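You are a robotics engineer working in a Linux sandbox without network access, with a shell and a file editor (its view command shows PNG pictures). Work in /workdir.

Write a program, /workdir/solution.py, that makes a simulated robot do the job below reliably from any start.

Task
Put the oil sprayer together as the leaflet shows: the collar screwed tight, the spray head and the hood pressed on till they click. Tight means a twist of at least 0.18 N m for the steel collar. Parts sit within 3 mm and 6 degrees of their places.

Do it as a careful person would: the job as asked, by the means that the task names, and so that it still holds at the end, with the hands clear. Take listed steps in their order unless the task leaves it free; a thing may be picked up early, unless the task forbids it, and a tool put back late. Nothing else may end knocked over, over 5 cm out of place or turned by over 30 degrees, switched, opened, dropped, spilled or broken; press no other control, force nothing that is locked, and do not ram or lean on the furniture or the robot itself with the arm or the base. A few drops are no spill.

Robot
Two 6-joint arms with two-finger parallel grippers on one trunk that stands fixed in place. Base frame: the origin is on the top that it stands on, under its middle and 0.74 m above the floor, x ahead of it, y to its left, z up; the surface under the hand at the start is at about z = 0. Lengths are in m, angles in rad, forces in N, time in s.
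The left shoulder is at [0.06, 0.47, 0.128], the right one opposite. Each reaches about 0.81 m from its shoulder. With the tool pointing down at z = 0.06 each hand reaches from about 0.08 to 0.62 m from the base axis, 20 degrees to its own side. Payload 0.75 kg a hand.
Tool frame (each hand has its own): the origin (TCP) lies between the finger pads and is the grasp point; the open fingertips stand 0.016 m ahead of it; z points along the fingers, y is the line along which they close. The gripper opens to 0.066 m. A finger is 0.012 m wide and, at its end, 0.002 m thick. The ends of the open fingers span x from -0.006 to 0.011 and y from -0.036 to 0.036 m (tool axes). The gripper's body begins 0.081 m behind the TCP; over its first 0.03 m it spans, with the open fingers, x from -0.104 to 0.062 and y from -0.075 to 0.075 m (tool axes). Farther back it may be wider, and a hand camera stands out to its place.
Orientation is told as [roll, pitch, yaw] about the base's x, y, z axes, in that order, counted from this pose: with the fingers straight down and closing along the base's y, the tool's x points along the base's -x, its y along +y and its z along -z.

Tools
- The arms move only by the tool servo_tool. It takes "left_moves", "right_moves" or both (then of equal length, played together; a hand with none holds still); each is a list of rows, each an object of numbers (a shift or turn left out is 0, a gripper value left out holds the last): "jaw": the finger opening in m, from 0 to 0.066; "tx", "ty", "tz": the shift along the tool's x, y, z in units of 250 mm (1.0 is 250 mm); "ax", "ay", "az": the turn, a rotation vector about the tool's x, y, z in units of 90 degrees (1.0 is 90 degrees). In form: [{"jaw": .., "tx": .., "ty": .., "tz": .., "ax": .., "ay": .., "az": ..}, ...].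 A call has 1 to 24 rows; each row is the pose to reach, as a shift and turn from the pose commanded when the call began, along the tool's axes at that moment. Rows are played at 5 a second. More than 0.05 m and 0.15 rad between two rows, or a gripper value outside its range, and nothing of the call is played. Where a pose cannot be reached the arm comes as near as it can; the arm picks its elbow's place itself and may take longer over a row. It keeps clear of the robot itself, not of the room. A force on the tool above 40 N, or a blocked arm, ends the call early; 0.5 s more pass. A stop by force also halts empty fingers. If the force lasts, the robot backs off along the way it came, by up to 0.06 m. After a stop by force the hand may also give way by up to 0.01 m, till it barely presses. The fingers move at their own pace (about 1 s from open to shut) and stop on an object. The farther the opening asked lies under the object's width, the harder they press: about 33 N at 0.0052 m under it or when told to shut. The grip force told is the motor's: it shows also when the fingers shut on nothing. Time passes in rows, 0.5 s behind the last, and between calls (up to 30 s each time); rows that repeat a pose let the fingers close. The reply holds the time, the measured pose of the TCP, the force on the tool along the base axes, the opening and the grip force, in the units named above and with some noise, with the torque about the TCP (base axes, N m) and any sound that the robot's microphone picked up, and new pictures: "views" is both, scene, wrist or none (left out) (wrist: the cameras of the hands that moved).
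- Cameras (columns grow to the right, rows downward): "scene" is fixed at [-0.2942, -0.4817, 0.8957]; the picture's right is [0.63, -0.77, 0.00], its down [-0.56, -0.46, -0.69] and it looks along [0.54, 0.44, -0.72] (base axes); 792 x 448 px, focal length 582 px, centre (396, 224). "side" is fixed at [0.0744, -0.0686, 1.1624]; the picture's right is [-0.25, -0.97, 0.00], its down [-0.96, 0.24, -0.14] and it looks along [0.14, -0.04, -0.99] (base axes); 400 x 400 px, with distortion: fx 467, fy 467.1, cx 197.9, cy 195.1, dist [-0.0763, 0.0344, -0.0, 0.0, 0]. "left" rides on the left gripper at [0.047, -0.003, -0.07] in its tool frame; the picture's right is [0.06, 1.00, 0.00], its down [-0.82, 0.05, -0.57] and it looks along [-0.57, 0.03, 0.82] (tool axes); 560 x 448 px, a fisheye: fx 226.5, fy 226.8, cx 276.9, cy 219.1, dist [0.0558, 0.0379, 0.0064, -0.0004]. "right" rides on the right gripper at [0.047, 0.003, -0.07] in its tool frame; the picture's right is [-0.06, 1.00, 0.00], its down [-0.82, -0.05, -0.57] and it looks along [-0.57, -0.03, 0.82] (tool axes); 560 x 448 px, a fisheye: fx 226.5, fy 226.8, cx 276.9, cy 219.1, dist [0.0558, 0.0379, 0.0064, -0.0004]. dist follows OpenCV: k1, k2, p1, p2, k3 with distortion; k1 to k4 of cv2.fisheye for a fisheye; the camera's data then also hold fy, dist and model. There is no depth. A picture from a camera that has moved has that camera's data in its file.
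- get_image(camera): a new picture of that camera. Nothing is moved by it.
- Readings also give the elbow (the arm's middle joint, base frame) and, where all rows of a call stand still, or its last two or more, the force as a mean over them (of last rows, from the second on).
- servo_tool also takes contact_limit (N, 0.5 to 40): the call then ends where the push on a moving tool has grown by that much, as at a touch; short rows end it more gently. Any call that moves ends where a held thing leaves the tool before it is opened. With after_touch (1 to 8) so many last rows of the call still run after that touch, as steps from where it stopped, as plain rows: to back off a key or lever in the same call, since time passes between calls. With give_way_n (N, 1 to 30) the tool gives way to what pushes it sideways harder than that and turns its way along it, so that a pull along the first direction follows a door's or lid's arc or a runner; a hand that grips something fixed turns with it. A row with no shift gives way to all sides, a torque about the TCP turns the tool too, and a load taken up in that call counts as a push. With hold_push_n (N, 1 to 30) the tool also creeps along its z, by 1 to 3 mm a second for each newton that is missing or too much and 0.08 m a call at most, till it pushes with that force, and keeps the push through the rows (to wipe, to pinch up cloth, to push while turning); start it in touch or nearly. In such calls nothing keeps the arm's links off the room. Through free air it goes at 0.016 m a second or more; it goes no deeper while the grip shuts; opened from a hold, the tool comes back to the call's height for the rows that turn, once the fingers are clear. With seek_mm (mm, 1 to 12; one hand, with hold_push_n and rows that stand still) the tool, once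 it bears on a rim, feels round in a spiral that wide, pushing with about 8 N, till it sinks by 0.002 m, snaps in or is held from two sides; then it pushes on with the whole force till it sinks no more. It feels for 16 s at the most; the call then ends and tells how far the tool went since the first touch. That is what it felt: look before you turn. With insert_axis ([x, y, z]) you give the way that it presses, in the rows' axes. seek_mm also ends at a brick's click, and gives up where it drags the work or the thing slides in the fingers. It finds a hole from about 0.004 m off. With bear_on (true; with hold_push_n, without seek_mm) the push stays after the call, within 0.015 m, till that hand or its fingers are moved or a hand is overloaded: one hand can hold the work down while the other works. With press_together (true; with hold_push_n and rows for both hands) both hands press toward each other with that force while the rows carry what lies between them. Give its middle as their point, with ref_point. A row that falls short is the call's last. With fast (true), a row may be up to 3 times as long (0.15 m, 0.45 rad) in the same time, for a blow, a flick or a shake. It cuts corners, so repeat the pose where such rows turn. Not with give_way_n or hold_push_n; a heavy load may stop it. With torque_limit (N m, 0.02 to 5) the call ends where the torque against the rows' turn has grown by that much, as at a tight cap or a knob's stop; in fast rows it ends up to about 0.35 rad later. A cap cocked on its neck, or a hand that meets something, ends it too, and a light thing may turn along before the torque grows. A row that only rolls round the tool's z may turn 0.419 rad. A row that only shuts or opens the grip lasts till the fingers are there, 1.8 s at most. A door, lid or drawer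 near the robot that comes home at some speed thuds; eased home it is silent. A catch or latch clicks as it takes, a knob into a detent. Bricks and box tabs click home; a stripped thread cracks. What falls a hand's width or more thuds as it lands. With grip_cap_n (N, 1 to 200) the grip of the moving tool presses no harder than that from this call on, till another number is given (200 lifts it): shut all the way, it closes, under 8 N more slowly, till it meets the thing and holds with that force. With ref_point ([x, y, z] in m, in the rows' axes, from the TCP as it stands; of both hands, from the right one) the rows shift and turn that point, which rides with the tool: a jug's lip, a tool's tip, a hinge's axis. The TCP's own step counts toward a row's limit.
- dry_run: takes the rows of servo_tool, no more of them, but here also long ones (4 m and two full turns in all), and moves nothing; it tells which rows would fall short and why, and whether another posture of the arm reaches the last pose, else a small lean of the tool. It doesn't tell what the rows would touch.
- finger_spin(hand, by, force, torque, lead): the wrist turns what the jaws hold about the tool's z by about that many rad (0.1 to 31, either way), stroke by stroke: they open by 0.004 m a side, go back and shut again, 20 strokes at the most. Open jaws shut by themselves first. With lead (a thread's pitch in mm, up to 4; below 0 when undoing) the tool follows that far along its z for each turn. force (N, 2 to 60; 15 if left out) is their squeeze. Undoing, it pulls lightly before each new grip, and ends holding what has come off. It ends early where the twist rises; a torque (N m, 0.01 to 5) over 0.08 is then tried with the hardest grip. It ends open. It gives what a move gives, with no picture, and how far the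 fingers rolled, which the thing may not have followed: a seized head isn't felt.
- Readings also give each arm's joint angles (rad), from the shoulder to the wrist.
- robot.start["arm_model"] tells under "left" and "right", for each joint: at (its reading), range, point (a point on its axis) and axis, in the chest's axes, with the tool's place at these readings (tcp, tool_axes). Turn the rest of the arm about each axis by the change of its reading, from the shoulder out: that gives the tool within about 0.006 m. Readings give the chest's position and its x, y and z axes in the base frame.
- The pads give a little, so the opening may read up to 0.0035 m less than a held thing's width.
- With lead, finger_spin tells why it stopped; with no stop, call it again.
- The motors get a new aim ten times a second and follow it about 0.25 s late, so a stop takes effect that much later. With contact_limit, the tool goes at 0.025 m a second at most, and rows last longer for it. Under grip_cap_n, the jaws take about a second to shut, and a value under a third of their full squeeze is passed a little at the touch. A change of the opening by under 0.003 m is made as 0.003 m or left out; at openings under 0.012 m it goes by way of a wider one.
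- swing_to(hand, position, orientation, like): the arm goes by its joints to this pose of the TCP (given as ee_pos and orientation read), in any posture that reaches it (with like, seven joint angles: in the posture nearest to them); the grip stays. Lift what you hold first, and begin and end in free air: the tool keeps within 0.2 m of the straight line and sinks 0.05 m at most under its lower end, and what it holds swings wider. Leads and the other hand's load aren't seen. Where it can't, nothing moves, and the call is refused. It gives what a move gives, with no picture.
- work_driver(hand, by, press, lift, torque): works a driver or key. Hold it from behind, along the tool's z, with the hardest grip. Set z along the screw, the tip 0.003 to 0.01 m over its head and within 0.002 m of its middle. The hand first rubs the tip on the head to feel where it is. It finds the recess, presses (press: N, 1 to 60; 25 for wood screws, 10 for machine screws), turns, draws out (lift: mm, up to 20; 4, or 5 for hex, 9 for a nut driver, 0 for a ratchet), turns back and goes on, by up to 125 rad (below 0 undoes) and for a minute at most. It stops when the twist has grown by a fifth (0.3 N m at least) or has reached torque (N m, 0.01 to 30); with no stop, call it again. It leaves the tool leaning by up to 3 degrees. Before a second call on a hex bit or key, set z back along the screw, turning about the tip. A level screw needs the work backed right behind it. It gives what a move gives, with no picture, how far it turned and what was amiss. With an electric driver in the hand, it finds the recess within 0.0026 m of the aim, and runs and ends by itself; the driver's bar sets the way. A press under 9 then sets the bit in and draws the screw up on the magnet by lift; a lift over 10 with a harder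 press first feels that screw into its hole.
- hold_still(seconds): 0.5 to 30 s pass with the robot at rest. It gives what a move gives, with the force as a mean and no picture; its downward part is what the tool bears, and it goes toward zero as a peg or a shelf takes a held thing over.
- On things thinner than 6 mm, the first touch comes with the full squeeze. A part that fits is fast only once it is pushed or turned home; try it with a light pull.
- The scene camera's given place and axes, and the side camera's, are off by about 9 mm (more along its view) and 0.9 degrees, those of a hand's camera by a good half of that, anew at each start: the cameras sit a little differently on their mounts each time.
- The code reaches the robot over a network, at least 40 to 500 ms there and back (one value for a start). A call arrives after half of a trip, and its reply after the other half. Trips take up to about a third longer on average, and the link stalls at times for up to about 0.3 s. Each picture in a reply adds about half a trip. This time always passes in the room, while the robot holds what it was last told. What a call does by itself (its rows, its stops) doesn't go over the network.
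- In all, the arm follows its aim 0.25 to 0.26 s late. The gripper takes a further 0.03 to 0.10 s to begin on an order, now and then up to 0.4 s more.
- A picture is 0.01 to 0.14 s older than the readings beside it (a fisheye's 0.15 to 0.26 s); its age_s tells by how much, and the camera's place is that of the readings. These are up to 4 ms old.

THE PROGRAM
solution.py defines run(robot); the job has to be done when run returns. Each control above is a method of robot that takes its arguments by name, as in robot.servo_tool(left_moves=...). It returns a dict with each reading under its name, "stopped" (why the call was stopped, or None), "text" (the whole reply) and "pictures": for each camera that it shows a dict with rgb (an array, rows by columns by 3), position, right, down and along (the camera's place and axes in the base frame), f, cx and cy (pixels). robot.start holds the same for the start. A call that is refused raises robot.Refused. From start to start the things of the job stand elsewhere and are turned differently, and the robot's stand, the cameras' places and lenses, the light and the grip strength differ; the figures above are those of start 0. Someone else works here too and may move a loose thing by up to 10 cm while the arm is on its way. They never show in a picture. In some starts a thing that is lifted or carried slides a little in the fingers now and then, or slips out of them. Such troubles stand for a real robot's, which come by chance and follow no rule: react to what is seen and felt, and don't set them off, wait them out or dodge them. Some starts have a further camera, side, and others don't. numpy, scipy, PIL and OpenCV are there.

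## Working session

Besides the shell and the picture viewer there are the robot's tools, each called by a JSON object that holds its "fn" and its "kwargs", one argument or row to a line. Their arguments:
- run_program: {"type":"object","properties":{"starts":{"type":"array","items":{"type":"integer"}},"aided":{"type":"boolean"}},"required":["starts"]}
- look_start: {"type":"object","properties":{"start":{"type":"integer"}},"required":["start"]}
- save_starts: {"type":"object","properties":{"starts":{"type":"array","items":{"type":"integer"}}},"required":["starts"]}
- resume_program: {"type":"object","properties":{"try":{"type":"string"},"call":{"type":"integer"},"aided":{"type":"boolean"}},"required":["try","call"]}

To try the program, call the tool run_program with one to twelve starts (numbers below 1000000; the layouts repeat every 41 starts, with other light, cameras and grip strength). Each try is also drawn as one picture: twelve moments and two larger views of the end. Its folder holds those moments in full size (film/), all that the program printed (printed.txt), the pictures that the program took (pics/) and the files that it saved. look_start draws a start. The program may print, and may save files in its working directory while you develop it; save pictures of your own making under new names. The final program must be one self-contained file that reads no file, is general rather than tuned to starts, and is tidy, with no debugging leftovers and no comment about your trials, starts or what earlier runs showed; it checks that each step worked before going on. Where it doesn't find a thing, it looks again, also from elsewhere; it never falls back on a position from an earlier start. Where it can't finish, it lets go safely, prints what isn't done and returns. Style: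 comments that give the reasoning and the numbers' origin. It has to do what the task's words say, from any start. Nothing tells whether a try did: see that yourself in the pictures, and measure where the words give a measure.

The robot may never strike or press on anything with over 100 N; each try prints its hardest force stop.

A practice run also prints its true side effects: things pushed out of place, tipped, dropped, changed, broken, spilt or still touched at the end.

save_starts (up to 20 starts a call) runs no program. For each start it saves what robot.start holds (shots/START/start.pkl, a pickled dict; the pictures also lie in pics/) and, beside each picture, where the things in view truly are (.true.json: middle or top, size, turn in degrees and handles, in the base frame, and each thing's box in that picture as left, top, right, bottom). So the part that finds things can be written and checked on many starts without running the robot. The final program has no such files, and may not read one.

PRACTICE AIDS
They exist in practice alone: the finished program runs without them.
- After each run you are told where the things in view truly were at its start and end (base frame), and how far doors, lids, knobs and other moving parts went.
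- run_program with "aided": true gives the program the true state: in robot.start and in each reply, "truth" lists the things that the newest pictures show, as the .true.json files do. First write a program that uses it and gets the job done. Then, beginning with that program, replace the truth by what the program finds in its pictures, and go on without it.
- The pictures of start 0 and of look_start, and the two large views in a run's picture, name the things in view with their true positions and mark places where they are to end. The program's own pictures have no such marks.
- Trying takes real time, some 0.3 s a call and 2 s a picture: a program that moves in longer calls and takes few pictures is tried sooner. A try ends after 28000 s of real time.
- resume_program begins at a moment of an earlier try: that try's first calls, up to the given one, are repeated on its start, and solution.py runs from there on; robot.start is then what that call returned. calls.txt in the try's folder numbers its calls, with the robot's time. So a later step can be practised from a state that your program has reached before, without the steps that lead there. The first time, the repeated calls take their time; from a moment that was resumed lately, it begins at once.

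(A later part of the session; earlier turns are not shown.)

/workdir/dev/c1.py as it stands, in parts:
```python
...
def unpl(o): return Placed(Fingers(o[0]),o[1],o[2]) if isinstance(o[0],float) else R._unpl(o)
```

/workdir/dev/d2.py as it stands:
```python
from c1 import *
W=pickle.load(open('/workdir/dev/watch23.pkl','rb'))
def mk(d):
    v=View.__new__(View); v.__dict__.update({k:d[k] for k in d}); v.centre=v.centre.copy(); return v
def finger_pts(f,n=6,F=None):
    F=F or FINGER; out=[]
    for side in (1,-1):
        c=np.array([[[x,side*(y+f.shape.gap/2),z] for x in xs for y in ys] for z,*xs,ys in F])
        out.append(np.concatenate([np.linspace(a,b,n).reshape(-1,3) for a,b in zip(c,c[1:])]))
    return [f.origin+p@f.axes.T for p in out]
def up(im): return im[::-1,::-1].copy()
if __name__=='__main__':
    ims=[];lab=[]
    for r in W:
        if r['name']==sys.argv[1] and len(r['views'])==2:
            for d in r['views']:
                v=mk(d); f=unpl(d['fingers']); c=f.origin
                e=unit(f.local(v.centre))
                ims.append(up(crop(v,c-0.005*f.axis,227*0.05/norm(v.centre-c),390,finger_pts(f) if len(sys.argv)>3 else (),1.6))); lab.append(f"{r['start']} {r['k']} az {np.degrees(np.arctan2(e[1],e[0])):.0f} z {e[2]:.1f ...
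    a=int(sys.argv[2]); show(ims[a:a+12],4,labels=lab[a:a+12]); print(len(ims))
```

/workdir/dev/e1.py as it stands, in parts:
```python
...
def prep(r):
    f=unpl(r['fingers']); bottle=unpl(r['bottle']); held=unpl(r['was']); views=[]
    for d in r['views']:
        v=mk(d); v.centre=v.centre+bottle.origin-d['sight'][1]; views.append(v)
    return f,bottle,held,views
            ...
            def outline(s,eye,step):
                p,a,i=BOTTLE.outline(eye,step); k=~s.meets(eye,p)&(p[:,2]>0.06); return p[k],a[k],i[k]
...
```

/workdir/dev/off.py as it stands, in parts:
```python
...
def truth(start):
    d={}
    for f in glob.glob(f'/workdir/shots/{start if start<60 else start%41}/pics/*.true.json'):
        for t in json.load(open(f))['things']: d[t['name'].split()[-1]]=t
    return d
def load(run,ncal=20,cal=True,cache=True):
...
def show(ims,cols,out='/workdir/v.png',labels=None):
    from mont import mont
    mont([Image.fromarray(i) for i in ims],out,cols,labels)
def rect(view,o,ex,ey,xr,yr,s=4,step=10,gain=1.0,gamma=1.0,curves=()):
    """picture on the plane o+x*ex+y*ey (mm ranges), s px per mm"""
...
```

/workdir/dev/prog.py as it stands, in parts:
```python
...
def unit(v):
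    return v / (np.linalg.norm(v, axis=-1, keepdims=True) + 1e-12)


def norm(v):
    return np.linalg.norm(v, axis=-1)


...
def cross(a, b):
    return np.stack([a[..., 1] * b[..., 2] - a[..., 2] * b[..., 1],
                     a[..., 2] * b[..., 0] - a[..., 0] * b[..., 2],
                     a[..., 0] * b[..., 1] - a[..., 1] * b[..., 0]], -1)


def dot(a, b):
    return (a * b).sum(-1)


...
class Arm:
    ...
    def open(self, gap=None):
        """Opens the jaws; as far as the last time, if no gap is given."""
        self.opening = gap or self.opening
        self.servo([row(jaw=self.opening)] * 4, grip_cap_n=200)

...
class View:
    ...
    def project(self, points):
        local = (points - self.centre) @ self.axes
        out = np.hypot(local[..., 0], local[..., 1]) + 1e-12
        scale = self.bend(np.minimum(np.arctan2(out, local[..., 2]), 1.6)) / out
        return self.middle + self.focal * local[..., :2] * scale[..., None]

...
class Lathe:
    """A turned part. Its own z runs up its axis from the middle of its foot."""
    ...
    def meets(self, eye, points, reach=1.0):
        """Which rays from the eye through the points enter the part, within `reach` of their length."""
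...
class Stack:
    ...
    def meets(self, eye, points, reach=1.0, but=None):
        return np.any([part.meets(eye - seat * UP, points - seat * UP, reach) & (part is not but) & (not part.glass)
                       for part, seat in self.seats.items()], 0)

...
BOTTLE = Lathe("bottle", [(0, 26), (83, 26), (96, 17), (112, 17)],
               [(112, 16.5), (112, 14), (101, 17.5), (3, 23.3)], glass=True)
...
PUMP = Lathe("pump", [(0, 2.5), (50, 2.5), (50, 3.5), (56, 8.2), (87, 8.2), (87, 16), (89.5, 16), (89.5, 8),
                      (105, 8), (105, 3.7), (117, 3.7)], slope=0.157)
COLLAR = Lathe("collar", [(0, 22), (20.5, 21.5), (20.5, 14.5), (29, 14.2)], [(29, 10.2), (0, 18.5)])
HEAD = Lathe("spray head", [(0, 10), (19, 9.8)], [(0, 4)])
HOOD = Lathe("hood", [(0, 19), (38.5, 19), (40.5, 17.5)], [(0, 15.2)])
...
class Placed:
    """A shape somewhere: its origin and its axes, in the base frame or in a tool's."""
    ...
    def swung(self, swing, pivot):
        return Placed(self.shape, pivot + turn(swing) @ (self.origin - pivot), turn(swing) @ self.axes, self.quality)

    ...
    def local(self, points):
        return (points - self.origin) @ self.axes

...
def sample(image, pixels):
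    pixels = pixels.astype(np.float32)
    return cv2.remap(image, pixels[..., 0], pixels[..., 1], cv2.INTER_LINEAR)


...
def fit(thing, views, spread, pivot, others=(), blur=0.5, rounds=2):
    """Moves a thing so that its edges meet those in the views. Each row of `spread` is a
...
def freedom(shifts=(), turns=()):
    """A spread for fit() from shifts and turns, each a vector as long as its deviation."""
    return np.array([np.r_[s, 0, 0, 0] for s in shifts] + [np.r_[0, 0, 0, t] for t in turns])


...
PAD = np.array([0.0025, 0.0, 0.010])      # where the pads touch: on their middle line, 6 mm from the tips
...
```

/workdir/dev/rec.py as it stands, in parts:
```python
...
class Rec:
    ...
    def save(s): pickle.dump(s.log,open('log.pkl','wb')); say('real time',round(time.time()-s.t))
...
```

View /workdir/v.png

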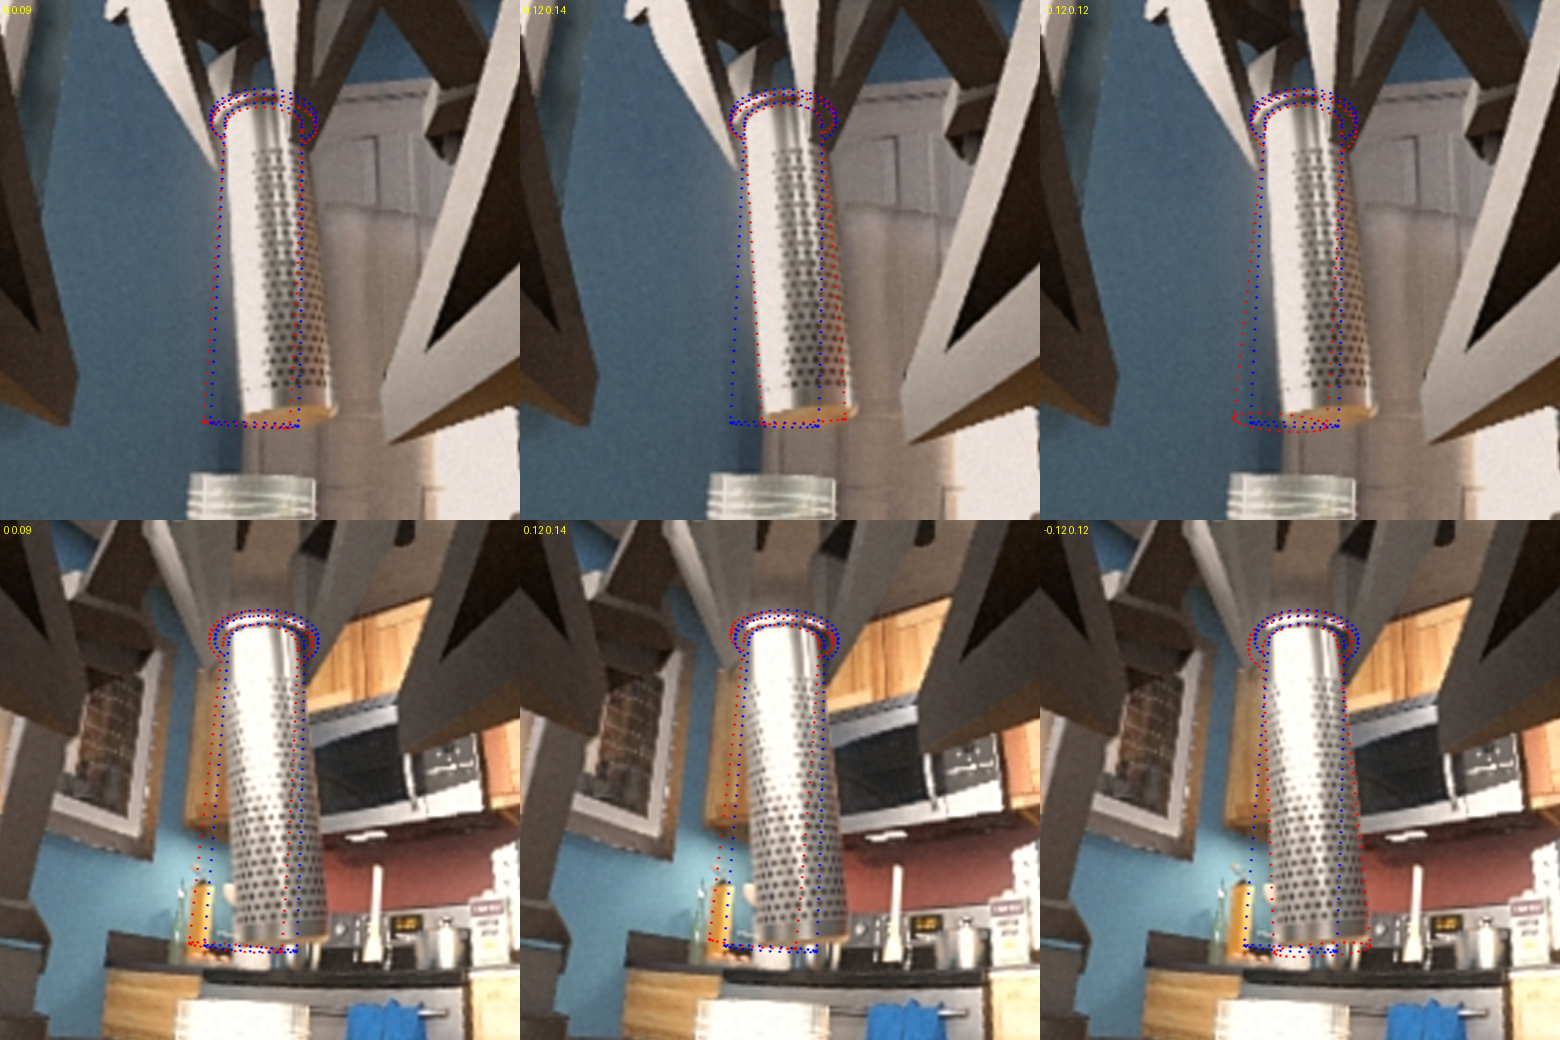

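```bash
cd /workdir/dev && cat > f2.py <<'E'
from e1 import *
import time
for fn in ('watch27.pkl','watch26.pkl','watch23.pkl'):
  for r in pickle.load(open(fn,'rb')):
    if len(r['views'])!=2 or r['name'] not in('filter tube','pump'): continue
    f,b,held,views=prep(r); axes=f.axes; pad=f.origin+axes@PAD; res=[]; t=time.time()
    S=[(0,0)]+[(x,y) for x in (0,0.12,-0.12) for y in (0,0.12,-0.12,0.24,-0.24) if x or y]+[(0.24,0),(-0.24,0)]
    fits=[fit(held.swung(axes@[x,y,0],pad),views,freedom(0.003*np.eye(3),[0.036*axes[:,0],0.036*axes[:,1]]),pad,[f,b]) for x,y in S]
    s=max(fits,key=lambda s:s.quality+0.04*(s is fits[0])); old=unpl(r['seen'])
    far=[x.quality for x in fits if norm(x.origin-s.origin)>0.003]
    print(r['start'],r['k'],r['name'][:4],'%.2f -> %.2f (other %.2f)'%(old.quality,s.quality,max(far,default=0)),[round(float(fit(s,[v],freedom(1e-5*np.eye(3)),pad,[f,b]).quality),2) for v in views],'foot moves',np.round((s.origin-old.origin)*1000,1),'tilt',np.round(np.degrees(cross(held.axis,s.axis)@axes),1),'gap %.1f'%(f.shape.gap*1000),'%.1fs'%(time.time()-t))
E
python3 f2.py; cat d15.py e4.py e6.py e8.py
```

```text
122 82 filt 0.20 -> 0.20 (other 0.19) [0.26, 0.12] foot moves [-0.1 -0.1  0. ] tilt [-1.  -0.7 -0. ] gap 29.6 0.4s
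122 99 filt 0.22 -> 0.22 (other 0.19) [0.14, 0.29] foot moves [ 0.1 -0.  -0. ] tilt [ 0.1  0.4 -0. ] gap 29.5 0.3s
122 126 pump 0.24 -> 0.24 (other 0.18) [0.26, 0.22] foot moves [-0.   0.1 -0.1] tilt [ 0.1 -0.9  0. ] gap 14.6 0.5s
123 84 filt 0.15 -> 0.15 (other 0.14) [0.19, 0.11] foot moves [-0.  -0.2 -0.1] tilt [ 0.9 -0.7 -0.2] gap 29.9 0.4s
123 112 pump 0.18 -> 0.18 (other 0.13) [0.23, 0.13] foot moves [-0.  -0.  -0.1] tilt [ 0.1  0.3 -0.4] gap 14.5 0.5s
124 81 filt 0.20 -> 0.20 (other 0.17) [0.2, 0.18] foot moves [-0.1 -0.1  0. ] tilt [ 0.4  1.2 -0.1] gap 28.9 0.4s
124 109 pump 0.21 -> 0.21 (other 0.16) [0.21, 0.19] foot moves [ 0.1 -0.1 -0.1] tilt [-0.2 -1.7 -0.5] gap 14.6 0.5s
125 85 filt 0.14 -> 0.19 (other 0.14) [0.21, 0.14] foot moves [-4.  14.  -0.7] tilt [-7.7  0.1 -0. ] gap 28.9 0.3s
125 99 filt 0.13 -> 0.13 (other 0.16) [0.07, 0.19] foot moves [-0.1 -0.   0.4] tilt [ 0.2 -0.1 -0. ] gap 28.7 0.3s
125 113 filt 0.16 -> 0.20 (other 0.18) [0.24, 0.14] foot moves [-3.8 10.8  1.6] tilt [-7.3 -6.1  0.9] gap 28.7 0.4s
125 183 pump 0.27 -> 0.27 (other 0.20) [0.27, 0.26] foot moves [-0.1 -0.2  0. ] tilt [-0.1 -2.4  0.1] gap 14.4 0.6s
126 65 filt 0.19 -> 0.19 (other 0.16) [0.19, 0.16] foot moves [0.  0.3 0.2] tilt [-0.1  1.4  0. ] gap 30.8 0.4s
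127 84 filt 0.23 -> 0.23 (other 0.18) [0.25, 0.19] foot moves [ 0. -0. -0.] tilt [0.3 0.4 0. ] gap 29.6 0.4s
127 118 pump 0.23 -> 0.23 (other 0.14) [0.22, 0.23] foot moves [-0.   0.2 -0. ] tilt [ 0.4 -0.2  0.5] gap 14.8 0.6s
128 145 filt 0.19 -> 0.19 (other 0.20) [0.21, 0.15] foot moves [ 0.9 -0.9 -0.6] tilt [-2.1  0.5 -0. ] gap 29.3 0.4s
128 182 pump 0.25 -> 0.25 (other 0.16) [0.28, 0.21] foot moves [-0.  -0.1 -0. ] tilt [ 0.2 -1.   0.2] gap 14.4 0.5s
129 67 filt 0.18 -> 0.17 (other 0.17) [0.16, 0.19] foot moves [-0.4  0.4 -0.1] tilt [-1.6  1.3  0.3] gap 30.0 0.4s
129 161 pump 0.18 -> 0.18 (other 0.13) [0.2, 0.15] foot moves [0.1 0.1 0. ] tilt [ 0.  -1.4  0. ] gap 14.4 0.6s
107 81 filt 0.16 -> 0.17 (other 0.14) [0.15, 0.18] foot moves [ 0.2 -0.   0. ] tilt [-0.8  0.9  0.1] gap 29.2 0.4s
107 114 pump 0.22 -> 0.22 (other 0.19) [0.29, 0.15] foot moves [-0.1 -0.   0.1] tilt [ 0.1 -1.5  0.1] gap 14.5 0.5s
112 79 filt 0.18 -> 0.18 (other 0.15) [0.15, 0.19] foot moves [-0.1  0.1 -0. ] tilt [-0.3  1.4  0. ] gap 31.5 0.4s
112 106 pump 0.19 -> 0.19 (other 0.16) [0.25, 0.12] foot moves [-0. -0.  0.] tilt [-0.  -2.3 -0. ] gap 14.4 0.6s
113 84 filt 0.18 -> 0.18 (other 0.16) [0.2, 0.16] foot moves [-0.5 -0.1 -0.2] tilt [ 0.9 -0.2 -0.3] gap 30.7 0.4s
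113 126 pump 0.18 -> 0.19 (other 0.17) [0.24, 0.13] foot moves [ 0.1 -0.4  0.2] tilt [-0.2  0.5  0.4] gap 14.8 0.5s
114 81 filt 0.22 -> 0.22 (other 0.18) [0.21, 0.21] foot moves [-0.5 -0.1  0.1] tilt [0.2 0.4 0. ] gap 30.3 0.4s
114 114 pump 0.24 -> 0.24 (other 0.16) [0.27, 0.19] foot moves [ 0.1  0.  -0. ] tilt [-0.  -0.2  0.1] gap 14.4 0.5s
118 81 filt 0.19 -> 0.19 (other 0.15) [0.23, 0.13] foot moves [-0.  0.  0.] tilt [ 0.1  0.8 -0. ] gap 30.0 0.4s
118 109 pump 0.24 -> 0.24 (other 0.15) [0.21, 0.27] foot moves [-0. -0.  0.] tilt [-0. -1. -0.] gap 14.5 0.5s
119 81 filt 0.14 -> 0.14 (other 0.13) [0.1, 0.16] foot moves [ 0.1 -0.  -0. ] tilt [-0.4  1.1  0.1] gap 30.1 0.4s
119 115 pump 0.24 -> 0.25 (other 0.22) [0.2, 0.3] foot moves [-0.4  0.1 -0.1] tilt [ 0.1 -0.1 -0.4] gap 14.7 0.5s
120 65 filt 0.19 -> 0.20 (other 0.19) [0.15, 0.23] foot moves [ 0.1 -0.   0. ] tilt [ 0.5  0.1 -0.1] gap 30.0 0.4s
120 98 pump 0.16 -> 0.16 (other 0.15) [0.18, 0.12] foot moves [ 1.4  2.6 -0.3] tilt [-0.4  7.8 -1.1] gap 14.4 0.5s
121 85 filt 0.15 -> 0.17 (other 0.15) [0.15, 0.18] foot moves [2.6 2.1 0.5] tilt [-2.4  1.4  0.4] gap 29.8 0.3s
121 100 filt 0.18 -> 0.20 (other 0.20) [0.25, 0.14] foot moves [2.  3.9 0.6] tilt [-2.4  2.5  0.4] gap 28.6 0.3s
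121 114 filt 0.17 -> 0.24 (other 0.17) [0.23, 0.23] foot moves [3.6 7.3 0.8] tilt [-3.1  3.8  0.4] gap 28.6 0.4s
121 124 filt 0.15 -> 0.17 (other 0.19) [0.22, 0.11] foot moves [ 0.8  1.6 -0.2] tilt [-1.9  2.9  0.3] gap 28.3 0.3s
121 207 filt 0.15 -> 0.18 (other 0.15) [0.13, 0.21] foot moves [1.5 3.  0.4] tilt [-3.2  0.6  0.6] gap 29.0 0.3s
121 245 pump 0.19 -> 0.19 (other 0.14) [0.27, 0.11] foot moves [-0.1 -0.1 -0. ] tilt [-0.1 -1.9  0.1] gap 14.4 0.5s
106 81 filt 0.15 -> 0.15 (other 0.14) [0.23, 0.05] foot moves [ 0.1 -0.1  0. ] tilt [0.1 0.2 0. ] gap 28.6 0.3s
106 109 pump 0.19 -> 0.19 (other 0.14) [0.2, 0.19] foot moves [ 0.   0.3 -0.1] tilt [ 0.2  0.3 -0.3] gap 14.4 0.5s
107 86 filt 0.17 -> 0.17 (other 0.15) [0.14, 0.18] foot moves [-0.  -0.1 -0. ] tilt [-0.2  0.2  0. ] gap 29.2 0.4s
107 113 pump 0.18 -> 0.19 (other 0.12) [0.25, 0.13] foot moves [ 0.6 -1.7  0. ] tilt [ 0.6 -1.5  0.8] gap 14.5 0.5s
108 83 filt 0.17 -> 0.17 (other 0.15) [0.15, 0.18] foot moves [ 0.1  0.1 -0. ] tilt [-0.2  0.   0.1] gap 31.7 0.4s
108 91 filt 0.18 -> 0.18 (other 0.16) [0.2, 0.15] foot moves [-0.  -0.1 -0. ] tilt [ 0.3  0.7 -0.1] gap 30.7 0.4s
108 169 pump 0.27 -> 0.27 (other 0.12) [0.24, 0.31] foot moves [-0.1 -0.1 -0. ] tilt [0.  2.1 0. ] gap 14.5 0.6s
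109 80 filt 0.16 -> 0.17 (other 0.16) [0.2, 0.14] foot moves [ 1.1 -2.   0.2] tilt [ 1.6  0.1 -0.6] gap 30.1 0.4s
109 115 pump 0.24 -> 0.24 (other 0.17) [0.2, 0.26] foot moves [ 0.1 -0.2  0. ] tilt [ 0.3  0.9 -0.3] gap 14.6 0.5s
110 65 filt 0.19 -> 0.19 (other 0.15) [0.18, 0.18] foot moves [ 0.1  0.1 -0. ] tilt [-0.3 -0.8  0.1] gap 29.4 0.5s
110 95 pump 0.24 -> 0.24 (other 0.19) [0.25, 0.23] foot moves [ 0. -0.  0.] tilt [ 0.  -0.3 -0. ] gap 14.7 0.6s
111 138 filt 0.18 -> 0.17 (other 0.16) [0.18, 0.16] foot moves [-0.3  0.1 -0.1] tilt [ 0.4 -3.2 -0.1] gap 29.7 0.4s
111 167 pump 0.25 -> 0.25 (other 0.21) [0.23, 0.26] foot moves [-0.1  0.5  0. ] tilt [-0.2 -0.6 -0.3] gap 14.5 0.5s
112 83 filt 0.18 -> 0.18 (other 0.17) [0.15, 0.2] foot moves [-0.3  0.1 -0. ] tilt [-1.2  0.6  0.2] gap 31.7 0.4s
112 116 pump 0.18 -> 0.18 (other 0.13) [0.24, 0.13] foot moves [-0.1 -0.2  0.2] tilt [-0.2 -1.6 -0.3] gap 14.4 0.6s
114 79 filt 0.21 -> 0.21 (other 0.18) [0.22, 0.19] foot moves [ 0.3  0.  -0.1] tilt [-0.3 -0.1 -0. ] gap 30.0 0.4s
114 88 filt 0.19 -> 0.18 (other 0.16) [0.14, 0.21] foot moves [ 0.  -0.3  0. ] tilt [ 0.2  0.1 -0. ] gap 30.0 0.4s
114 121 pump 0.20 -> 0.20 (other 0.20) [0.18, 0.17] foot moves [ 0.2  0.2 -0.2] tilt [-0. -7.  0.] gap 14.4 0.5s
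115 66 filt 0.13 -> 0.16 (other 0.13) [0.14, 0.17] foot moves [-0.1  0.7 -0.2] tilt [-1.6  0.4 -0. ] gap 29.1 0.4s
115 95 pump 0.23 -> 0.23 (other 0.16) [0.29, 0.17] foot moves [0. 0. 0.] tilt [-0.   0.7 -0. ] gap 14.6 0.5s
116 86 filt 0.16 -> 0.17 (other 0.13) [0.23, 0.1] foot moves [-0.  -0.4  0. ] tilt [0.8 0.3 0. ] gap 30.0 0.4s
116 99 filt 0.13 -> 0.14 (other 0.12) [0.07, 0.2] foot moves [ 0.1 -0.2  0.1] tilt [ 0.6 -0.1 -0. ] gap 30.0 0.4s
116 109 filt 0.16 -> 0.15 (other 0.15) [0.18, 0.12] foot moves [ 1.1 -2.4  3.6] tilt [2.  0.6 0. ] gap 29.1 0.4s
116 181 pump 0.15 -> 0.16 (other 0.15) [0.25, 0.07] foot moves [ 0.1 -0.2  0.3] tilt [-0.3  0.6  0.6] gap 14.6 0.6s
117 85 filt 0.15 -> 0.15 (other 0.13) [0.14, 0.15] foot moves [ 0.2 -0.   0. ] tilt [-0.2  0.2  0. ] gap 30.0 0.5s
117 119 pump 0.19 -> 0.18 (other 0.13) [0.23, 0.13] foot moves [-0.1 -0.   0. ] tilt [ 0.   1.8 -0. ] gap 14.7 0.6s
"""saves the later surveys (views, state before, state after)"""
from c1 import *
import gc
os.makedirs('/workdir/dev/sv',exist_ok=True)
for d in sorted(glob.glob('/workdir/runs/02[23]_start*')):
    run,s=os.path.basename(d).split('_start')
    if not os.path.exists(d+'/log.pkl'): continue
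    L=open(d+'/out.txt').read().splitlines()
    tr=[(int(l[1:l.index(']')]),l) for l in L if 'TROUBLE' in l]; ks=sorted({int(l[1:l.index(']')]) for l in L if '] search ' in l})
    if len(ks)<2: continue
    rig,views,J=state(run,s,9999); S=pickle.load(open(d+'/states.pkl','rb'))
    for k in ks[1:]:
        t=max([x for x in tr if x[0]<k]); vs=[v for v in views if t[0]<v.k<=k][-20:]
        print(run,s,k,len(vs),t[1],'| seats',S[t[0]]['extra']['seats'])
        pickle.dump(dict(views=[dict(k=v.k,rgb=v.rgb,focal=v.focal,middle=v.middle,dist=v.dist,gap=v.gap,tcp=v.tcp,tool=v.tool,centre=v.centre,axes=v.axes) for v in vs],before=S[t[0]],after=S.get(k),start=dict(rig.log[0][2],pictures={}),why=t[1]),open(f'sv/{s}_{k}.pkl','wb'))
    del rig,views,J; gc.collect()
from d2 import *
def sv(f):
    d=pickle.load(open(f,'rb')); rig=Rig(Fake(d['start'])); J=Job(rig); R.undump(J,d['before']); views=[mk(v) for v in d['views']]
    return d,J,views
if __name__=='__main__':
  prog.say=lambda *a:None
  for f in sorted(glob.glob('sv/*.pkl')):
    d,J,views=sv(f); chart=Chart(views); J.things={BOARD:J.things[BOARD],BLOCK:J.find_block(chart)}
    print(f,d['why'][:60],'|',{p.name[:4]:round(h*1000) for p,h in J.seats.items()},'turned',round(J.turned,1))
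    out=[]
    prog.say=lambda *a:out.append('%s %s %s'%(a[1][:6],a[2][6:],a[3] and '%s%s q%.2f'%(a[3][0][:3],np.round(a[3][1][:2]*1000).astype(int),a[3][2])))
    for shape in FOUND:
        if shape not in J.seats:
            t=J.search(Stack(J.seats) if shape is BOTTLE else shape,chart)
            if t: J.things[shape]=t
    print('     ',' | '.join(out))
from e4 import *
for f in sorted(glob.glob('sv/*.pkl')):
    if f[3:6] in('102','111') and '373' not in f or f[3:6]=='114' and f[7:10] not in('217','257','297','429'): continue
    d,J,views=sv(f); chart=Chart(views); J.things={BOARD:J.things[BOARD],BLOCK:J.find_block(chart)}
    if f[3:6]=='114': J.seats[COLLAR]=0.115
    if f[3:10]=='116_162': J.seats[FILTER]=0.02
    if f[3:10]=='107_437': del J.seats[HEAD]
    out=[]
    prog.say=lambda *a:out.append('%s %s %s'%(a[1][:4],a[2][6:],a[3] and '%s%s'%(a[3][0][:3],np.round(a[3][1][:2]*1000).astype(int))))
    for shape in FOUND:
        if shape not in J.seats:
            t=J.search([Stack(J.seats) if shape is BOTTLE else shape],chart)
            if t: J.things[shape]=t
    out=[o for o in out if o[:4]=='bott' or f[3:10]=='107_437']+['ABSENT']
    for shape in FOUND:
        if shape in J.seats: J.search([shape],chart)
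    print(f[3:10],' | '.join(out),flush=True)
from e4 import *
cases=[('108_150',PUMP),('103_143',PUMP),('116_162',PUMP),('116_162',FILTER),('111_101',FILTER),('100_175',PUMP),('107_169',PUMP),('116_237',PUMP),('107_285',COLLAR),('116_237',COLLAR),('105_247',COLLAR),('114_217',COLLAR),('114_297',COLLAR),('105_247',HEAD),('107_437',HEAD),('116_382',HEAD),('116_382',HOOD),('109_278',HOOD),('112_306',HOOD)]
for f,part in cases:
    d,J,views=sv(f'sv/{f}.pkl'); i=PARTS.index(part); J.seats={p:HOME[p] for p in PARTS[1:i]}; J.carried=1
    out=[]; prog.say=lambda *a:out.append(a)
    # look on the bottle whatever the table shows
    chart=Chart(views); J.things={BOARD:J.things[BOARD],BLOCK:J.find_block(chart)}
    heights = sorted({HOME[part], REST[part], EDGES[part][-1]})
    stacks = [Stack(J.seats)] + [Stack({**J.seats, part: height}) for height in heights]
    t=J.search(stacks,chart); J.things[BOTTLE]=Placed(stacks[0],t.origin,t.axes); J.find_on_bottle(part,heights,views)
    print(f,part.name,out[0][2],[round(h*1000) for h in t.shape.seats.values()],*(out[1][2:] if out[1:] else ()),'-> seat',J.seats.get(part),'loose',part in J.things,flush=True)
```

```bash
cd /workdir/dev && cat > f3.py <<'E'
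from e1 import *
import time
SM=[0]; RAD=[12]
def evidence2(thing, view, reach, others=()):
    eye = thing.local(view.centre)
    distance = norm(view.centre - thing.middle)
    points, along, inside = thing.shape.outline(eye, max(3 * distance / view.focal[0], 0.001))
    points, along = thing.origin + points @ thing.axes.T, along @ thing.axes.T
    pixels = view.project(points)
    seen = sample(view.free, pixels[None])[0] > 0.99
    for other in others:
        seen &= ~other.shape.meets(other.local(view.centre), other.local(points))
    if seen.sum() < 4:
        return None
    points, along, inside, pixels = points[seen], along[seen], inside[seen], pixels[seen]
    jacobian = (view.project(points[:, None] + 1e-5 * np.eye(3)) - pixels[:, None]) / 1e-5
    tangent = unit(np.einsum("ni,nij->nj", along, jacobian))
    normal = tangent[:, ::-1] * [1, -1]
    across = np.einsum("nij,nj->ni", jacobian, normal)
    inside = inside * np.sign(dot(across, cross(along, points - view.centre)))
    line = pixels[:, None] + np.arange(-2 * reach, 2 * reach + 1)[:, None] / 2 * normal[:, None]
    ts=np.arange(-SM[0],SM[0]+0.1,1.5) if SM[0] else [0]
    du, dv = (np.mean([sample(s, line+t*tangent[:,None]) for t in ts],0) for s in view.slopes)
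    step = du * normal[:, None, :1] + dv * normal[:, None, 1:]
    slant = du * tangent[:, None, :1] + dv * tangent[:, None, 1:]
    def peaks(value, rest):
        return value / (cv2.dilate(np.abs(value), np.ones((1, 9), np.uint8)) + rest)
    found = peaks(dot(step, step), 4 * dot(slant, slant) + 0.02 ** 2)
    before_wood = unit(points - view.centre)[:, 2] < -0.4
    found += 0.5 * (inside * before_wood)[:, None] * peaks(step[..., 2] - step[..., 0], 0.015)
    free = sample(view.free, line)
    found = free * (found - (found * free).sum(1, keepdims=True) / free.sum(1, keepdims=True))
    return points, across, found
if __name__=='__main__':
  prog.evidence=evidence2
  Ws=[r for fn in ('watch27.pkl','watch26.pkl','watch23.pkl') for r in pickle.load(open(fn,'rb')) if len(r['views'])==2 and r['name']=='filter tube']
  P=[prep(r) for r in Ws]
  def mkshape(r,tube):
    s=Lathe("filter tube", [(0, r), (92, r), (92, 16.5), (94, 16.5)], [(93.5, 9.6)], slope=0.05)
    if tube: s.rings=s.rings[:1]
    return s
  for sm,rad,tube in [(0,12,0),(0,12,1),(3,12,1),(3,11.5,1),(3,12.3,1),(3,12.6,1),(3,13,1),(6,12.3,1)]:
    SM[0]=sm; shape=mkshape(rad,tube); Q=[];M=[]
    for r,(f,b,held,views) in zip(Ws,P):
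        held=Placed(shape,held.origin,held.axes); axes=f.axes; pad=f.origin+axes@PAD
        S=[(0,0)]+[(x,y) for x in (0,0.12,-0.12) for y in (0,0.12,-0.12) if x or y]
        fits=[fit(held.swung(axes@[x,y,0],pad),views,freedom(0.003*np.eye(3),[0.036*axes[:,0],0.036*axes[:,1]]),pad,[f,b]) for x,y in S]
        s=max(fits,key=lambda s:s.quality); far=[x.quality for x in fits if norm((x.origin-s.origin)[:2])>0.003]
        Q.append(s.quality); M.append(max(far,default=0)/s.quality)
    print(sm,rad,tube,'q mean %.3f min %.3f'%(np.mean(Q),min(Q)),'ratio mean %.2f'%np.mean(M),np.round(np.sort(M)[-8:],2),flush=True)
E
python3 f3.py
```

```text
0 12 0 q mean 0.183 min 0.136 ratio mean 0.87 [0.95 0.96 0.97 0.97 0.97 0.98 0.98 0.99]
0 12 1 q mean 0.226 min 0.174 ratio mean 0.86 [0.94 0.95 0.95 0.97 0.97 0.97 0.99 0.99]
3 12 1 q mean 0.240 min 0.189 ratio mean 0.87 [0.96 0.96 0.96 0.97 0.99 0.99 0.99 0.99]
3 11.5 1 q mean 0.239 min 0.176 ratio mean 0.84 [0.95 0.95 0.98 0.98 0.98 0.98 0.99 0.99]
3 12.3 1 q mean 0.264 min 0.179 ratio mean 0.82 [0.96 0.96 0.97 0.98 0.98 1.   1.   1.  ]
3 12.6 1 q mean 0.292 min 0.218 ratio mean 0.74 [0.9  0.92 0.92 0.95 0.95 0.96 0.97 1.  ]
3 13 1 q mean 0.292 min 0.222 ratio mean 0.76 [0.89 0.93 0.94 0.94 0.96 0.98 0.98 0.99]
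6 12.3 1 q mean 0.272 min 0.195 ratio mean 0.83 [0.94 0.94 0.97 0.97 0.98 0.98 0.99 1.  ]
```

```bash
cd /workdir/dev && python3 -c "
from off import *
for k,t in truth(0).items(): print(k,{a:b for a,b in t.items() if a in('size','centre','tilt')})
"; cat > f4.py <<'E'
from f3 import *
prog.evidence=evidence2
Ws=[r for fn in ('watch27.pkl','watch26.pkl','watch23.pkl') for r in pickle.load(open(fn,'rb')) if len(r['views'])==2 and r['name']=='filter tube']
P=[prep(r) for r in Ws]
def mkshape(r):
    s=Lathe("filter tube", [(0, r), (92, r), (92, 16.5), (94, 16.5)], [(93.5, 9.6)], slope=0.05); s.rings=s.rings[:1]; return s
SM[0]=3; shape=mkshape(12.8); ims=[]; prof=[]
for r,(f,b,held,views) in zip(Ws,P):
    held=Placed(shape,held.origin,held.axes); axes=f.axes; pad=f.origin+axes@PAD
    S=[(0,0)]+[(x,y) for x in (0,0.12,-0.12) for y in (0,0.12,-0.12) if x or y]
    fits=[fit(held.swung(axes@[x,y,0],pad),views,freedom(0.003*np.eye(3),[0.036*axes[:,0],0.036*axes[:,1]]),pad,[f,b]) for x,y in S]
    s=max(fits,key=lambda s:s.quality)
    for v in views:
        ac=unit(cross(s.axis,s.origin-v.centre)); im=rect(v,s.origin,ac,-s.axis,(-22,22),(-104,8),s=6,step=0)
        ims.append(im)
G=[np.log(i.astype('f4')+30) for i in ims]
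E=np.mean([np.minimum(np.hypot(*[norm(cv2.Sobel(cv2.GaussianBlur(g,(0,0),1.5),-1,a,1-a)) for a in (0,1)]),0.5) for g in G],0)
E=cv2.cvtColor((255*E/E.max()).astype('u1'),cv2.COLOR_GRAY2RGB); M=np.mean(ims,0).astype('u1')
for im in [E,M]+ims:
    for x in (-12,12): im[::8,(22+x)*6]=(255,0,0)
    for z in (0,92,94): im[(104-z)*6,::8]=(255,0,0)
show([E,M]+ims[0:40:4],6)
p=E[(104-80)*6:(104-10)*6,:,1].mean(0); x=np.arange(len(p))/6-22
print([(round(a,1),int(b)) for a,b in zip(x,p) if 11<abs(a)<14.6])
E
python3 f4.py
```

```text
bottle {'centre': [0.216, -0.158, 0.068], 'size': [0.052, 0.052, 0.112], 'tilt': 0}
tube {'centre': [0.287, 0.172, 0.059], 'size': [0.033, 0.033, 0.094], 'tilt': 0}
pump {'centre': [0.287, -0.007, 0.023], 'size': [0.032, 0.032, 0.117], 'tilt': 81}
collar {'centre': [0.342, 0.096, 0.027], 'size': [0.044, 0.044, 0.029], 'tilt': 0}
head {'centre': [0.154, -0.223, 0.022], 'size': [0.021, 0.021, 0.019], 'tilt': 0}
hood {'centre': [0.3, -0.129, 0.032], 'size': [0.038, 0.038, 0.04], 'tilt': 0}
block {'centre': [0.243, 0.13, 0.032], 'size': [0.15, 0.06, 0.04], 'tilt': 0}
[(np.float64(-14.5), 78), (np.float64(-14.3), 85), (np.float64(-14.2), 98), (np.float64(-14.0), 118), (np.float64(-13.8), 144), (np.float64(-13.7), 171), (np.float64(-13.5), 196), (np.float64(-13.3), 215), (np.float64(-13.2), 226), (np.float64(-13.0), 234), (np.float64(-12.8), 237), (np.float64(-12.7), 236), (np.float64(-12.5), 230), (np.float64(-12.3), 219), (np.float64(-12.2), 203), (np.float64(-12.0), 160), (np.float64(-11.8), 164), (np.float64(-11.7), 147), (np.float64(-11.5), 136), (np.float64(-11.3), 131), (np.float64(-11.2), 130), (np.float64(11.2), 153), (np.float64(11.3), 156), (np.float64(11.5), 160), (np.float64(11.7), 167), (np.float64(11.8), 176), (np.float64(12.0), 164), (np.float64(12.2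), 199), (np.float64(12.3), 209), (np.float64(12.5), 217), (np.float64(12.7), 222), (np.float64(12.8), 224), (np.float64(13.0), 224), (np.float64(13.2), 221), (np.float64(13.3), 212), (np.float64(13.5), 196), (np.float64(13.7), 174), (np.float64(13.8), 148), (np.float64(14.0), 124), (np.float64(14.2), 104), (np.float64(14.3), 89), (np.float64(14.5), 78)]
```

View /workdir/v.png

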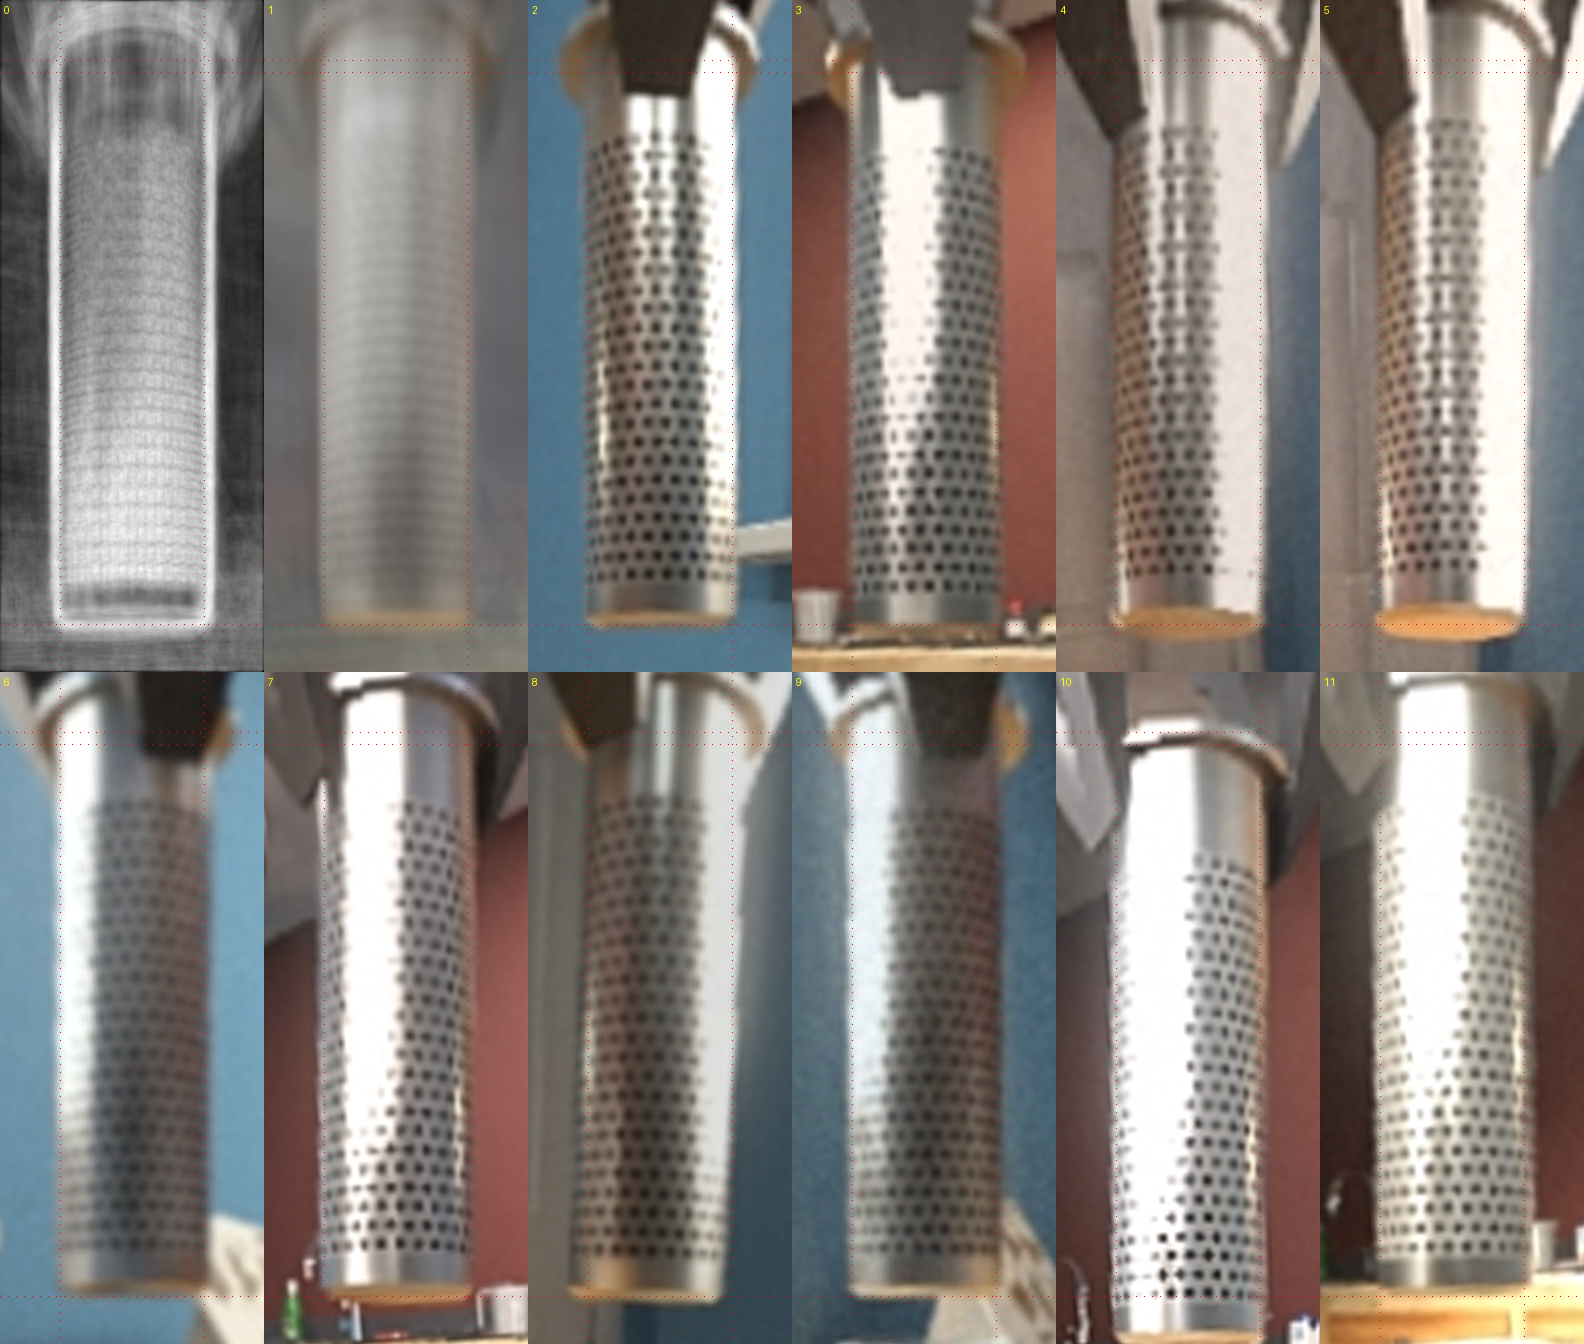

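```bash
cd /workdir/dev && cat > f5.py <<'E'
from e1 import *
Ws=[r for fn in ('watch27.pkl','watch26.pkl','watch23.pkl') for r in pickle.load(open(fn,'rb'))]
out=[]
def avg(items,xr,zr,s):
    E=0;O=0
    for th,v in items:
        ac=unit(cross(th.axis,th.origin-v.centre)); g=np.log(rect(v,th.origin,ac,-th.axis,xr,(-zr[1],-zr[0]),s=s,step=0).astype('f4')+30)
        E=E+np.minimum(np.hypot(*[norm(cv2.Sobel(cv2.GaussianBlur(g,(0,0),1.5),-1,a,1-a)) for a in (0,1)]),3/s)
    E=E+E[:,::-1]
    return cv2.cvtColor((255*E/E.max()).astype('u1'),cv2.COLOR_GRAY2RGB)
def overlay(im,part,xr,zr,s):
    for side in(1,-1):
        pts=np.array([((side*r*1000-xr[0])*s,(zr[1]-h*1000)*s) for h,r in part.profile])
        if side==1: cv2.polylines(im,[np.int32(pts*16)],False,(255,0,0),1,cv2.LINE_AA,4)
    return im
for name,part,xr,zr,s in (('pump',PUMP,(-22,22),(-5,122),7),('bottle',BOTTLE,(-30,30),(-5,122),7),('collar',COLLAR,(-26,26),(-6,34),7),('spray head',HEAD,(-26,26),(-6,34),7),('hood',HOOD,(-26,26),(-4,44),7)):
    items=[]
    for r in Ws:
        if len(r['views'])!=2 or r['name']!=(name if name!='bottle' else 'filter tube'): continue
        f,b,held,views=prep(r)
        if part.length<0.05:
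            miss=f.origin-fit(f,views,freedom(0.003*np.eye(3)),f.origin+f.axes@PAD,[held]).origin
            for v in views: v.centre=v.centre+miss
        items+=[(b if name=='bottle' else unpl(r['seen']),v) for v in views]
    out.append(overlay(avg(items,xr,zr,s),part,xr,zr,s)); print(name,len(items))
c=np.concatenate(out[2:]); H=max(len(c),len(out[0]))
Image.fromarray(np.concatenate([np.pad(i,((0,H-len(i)),(0,4),(0,0))) for i in (out[0],out[1],c)],1)).save('/workdir/v.png')
E
python3 f5.py
```

```text
pump 52
bottle 76
collar 68
spray head 50
hood 50
```

View /workdir/v.png

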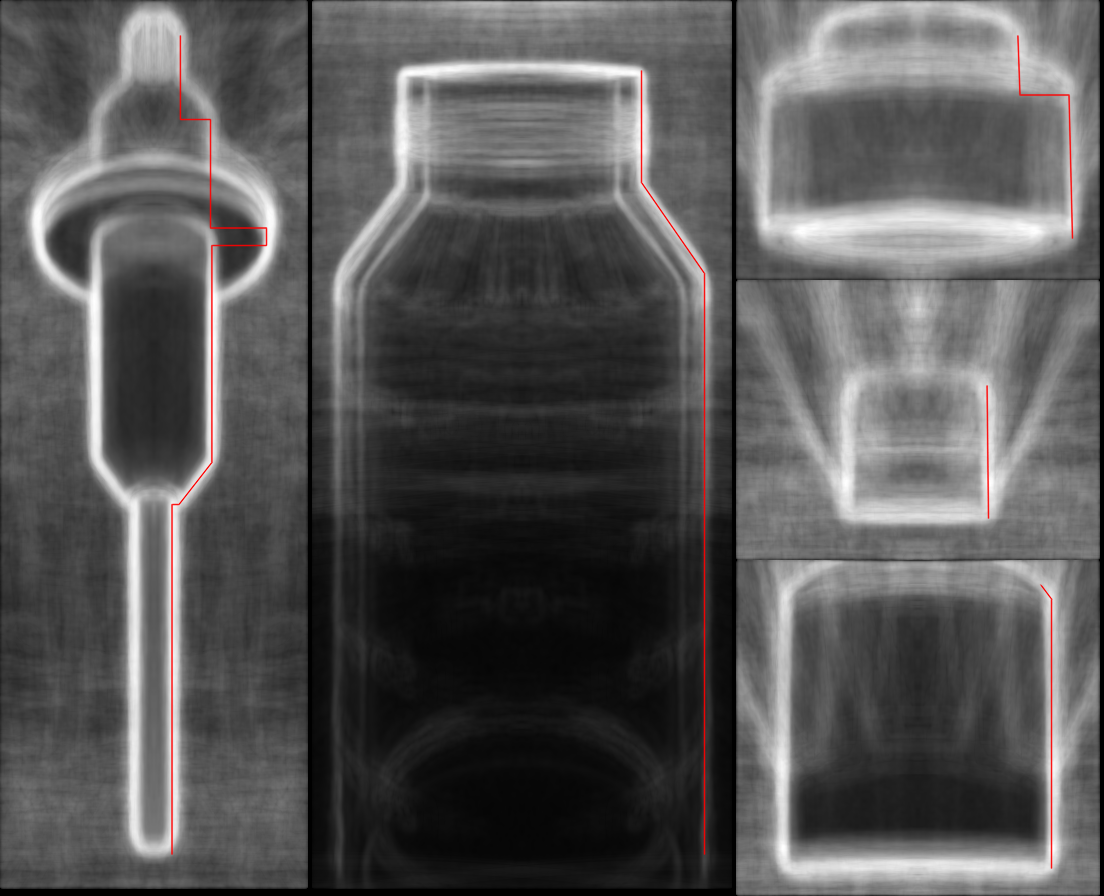

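```bash
cd /workdir/dev && cat > f6.py <<'E'
from f3 import *
prog.evidence=evidence2
def test(name,variants):
  Ws=[r for fn in ('watch27.pkl','watch26.pkl','watch23.pkl') for r in pickle.load(open(fn,'rb')) if len(r['views'])==2 and r['name']==name]
  P=[prep(r) for r in Ws]; ref=None
  for lab,sm,shape in variants:
    SM[0]=sm; Q=[];M=[];O=[]
    for r,(f,b,held,views) in zip(Ws,P):
        held=Placed(shape,held.origin,held.axes); axes=f.axes; pad=f.origin+axes@PAD
        S=[(0,0)]+[(x,y) for x in (0,0.12,-0.12) for y in (0,0.12,-0.12) if x or y]
        fits=[fit(held.swung(axes@[x,y,0],pad),views,freedom(0.003*np.eye(3),[0.036*axes[:,0],0.036*axes[:,1]]),pad,[f,b]) for x,y in S]
        s=max(fits,key=lambda s:s.quality); far=[x.quality for x in fits if norm((x.origin-s.origin)[:2])>0.003]
        Q.append(s.quality); M.append(max(far,default=0)/s.quality); O.append(s.origin)
    O=np.array(O); ref=O if ref is None else ref
    print(lab,sm,'q mean %.3f min %.3f'%(np.mean(Q),min(Q)),'ratio mean %.2f'%np.mean(M),np.round(np.sort(M)[-6:],2),'moved xy',np.round(np.sort(norm((O-ref)[:,:2]))[-5:]*1000,1),'z',np.round(np.sort(abs(O-ref)[:,2])[-3:]*1000,1),flush=True)
F=lambda r,fl=16.5: Lathe("filter tube", [(0, r), (92, r), (92, fl), (94, fl)], [(93.5, 9.6)], slope=0.05)
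test('filter tube',[('12.8',3,F(12.8)),('12.8',0,F(12.8)),('12.6',0,F(12.6)),('13',0,F(13)),('12.8 16.8',0,F(12.8,16.8)),('12.8',4.5,F(12.8))])
Pm=lambda a,b,c: Lathe("pump", [(0, a), (50, a), (50, 3.5), (56, b), (87, b), (87, c), (89.5, c), (89.5, 8),(105, 8), (105, 3.7), (117, 3.7)], slope=0.157)
test('pump',[('2.8',0,Pm(2.8,8.2,16)),('old',0,Pm(2.5,8.2,16)),('2.8 8.4 16.4',0,Pm(2.8,8.4,16.4)),('3 8.6 16.4',0,Pm(3,8.6,16.4)),('2.8 8.4 16.4',3,Pm(2.8,8.4,16.4))])
E
python3 f6.py
```

```text
12.8 3 q mean 0.242 min 0.193 ratio mean 0.76 [0.87 0.91 0.94 0.97 0.97 0.97] moved xy [0. 0. 0. 0. 0.] z [0. 0. 0.]
12.8 0 q mean 0.235 min 0.165 ratio mean 0.72 [0.82 0.83 0.83 0.86 0.87 0.95] moved xy [0.5 0.6 0.6 0.7 4.8] z [0.5 0.7 1.6]
12.6 0 q mean 0.228 min 0.182 ratio mean 0.76 [0.86 0.87 0.88 0.89 0.9  0.97] moved xy [0.9 0.9 1.1 1.4 4. ] z [0.8 1.5 1.8]
13 0 q mean 0.232 min 0.171 ratio mean 0.73 [0.86 0.86 0.87 0.88 0.93 0.93] moved xy [0.7 0.8 0.8 1.4 4.7] z [0.6 1.7 2.8]
12.8 16.8 0 q mean 0.236 min 0.169 ratio mean 0.72 [0.82 0.83 0.86 0.86 0.86 0.95] moved xy [0.6 0.6 0.8 4.4 4.7] z [1.3 1.5 2.8]
12.8 4.5 q mean 0.245 min 0.192 ratio mean 0.76 [0.87 0.87 0.88 0.91 0.91 0.97] moved xy [0.6 0.7 0.8 4.2 4.9] z [0.7 1.8 2.9]
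2.8 0 q mean 0.230 min 0.164 ratio mean 0.66 [0.79 0.81 0.9  0.91 0.92 0.96] moved xy [0. 0. 0. 0. 0.] z [0. 0. 0.]
old 0 q mean 0.216 min 0.158 ratio mean 0.67 [0.85 0.85 0.9  0.92 0.92 0.95] moved xy [0.8 0.9 2.3 2.4 3.4] z [0.2 0.4 0.4]
2.8 8.4 16.4 0 q mean 0.243 min 0.180 ratio mean 0.66 [0.78 0.78 0.82 0.93 0.93 0.93] moved xy [0.3 0.4 0.4 0.6 1.4] z [0.3 0.4 1.4]
3 8.6 16.4 0 q mean 0.236 min 0.162 ratio mean 0.69 [0.79 0.86 0.9  0.96 0.98 0.98] moved xy [0.5 0.8 2.4 3.3 7.7] z [0.4 0.6 2. ]
2.8 8.4 16.4 3 q mean 0.259 min 0.199 ratio mean 0.65 [0.78 0.81 0.87 0.88 0.88 0.92] moved xy [0.4 0.5 0.5 0.7 1.2] z [0.4 0.9 1.2]
```

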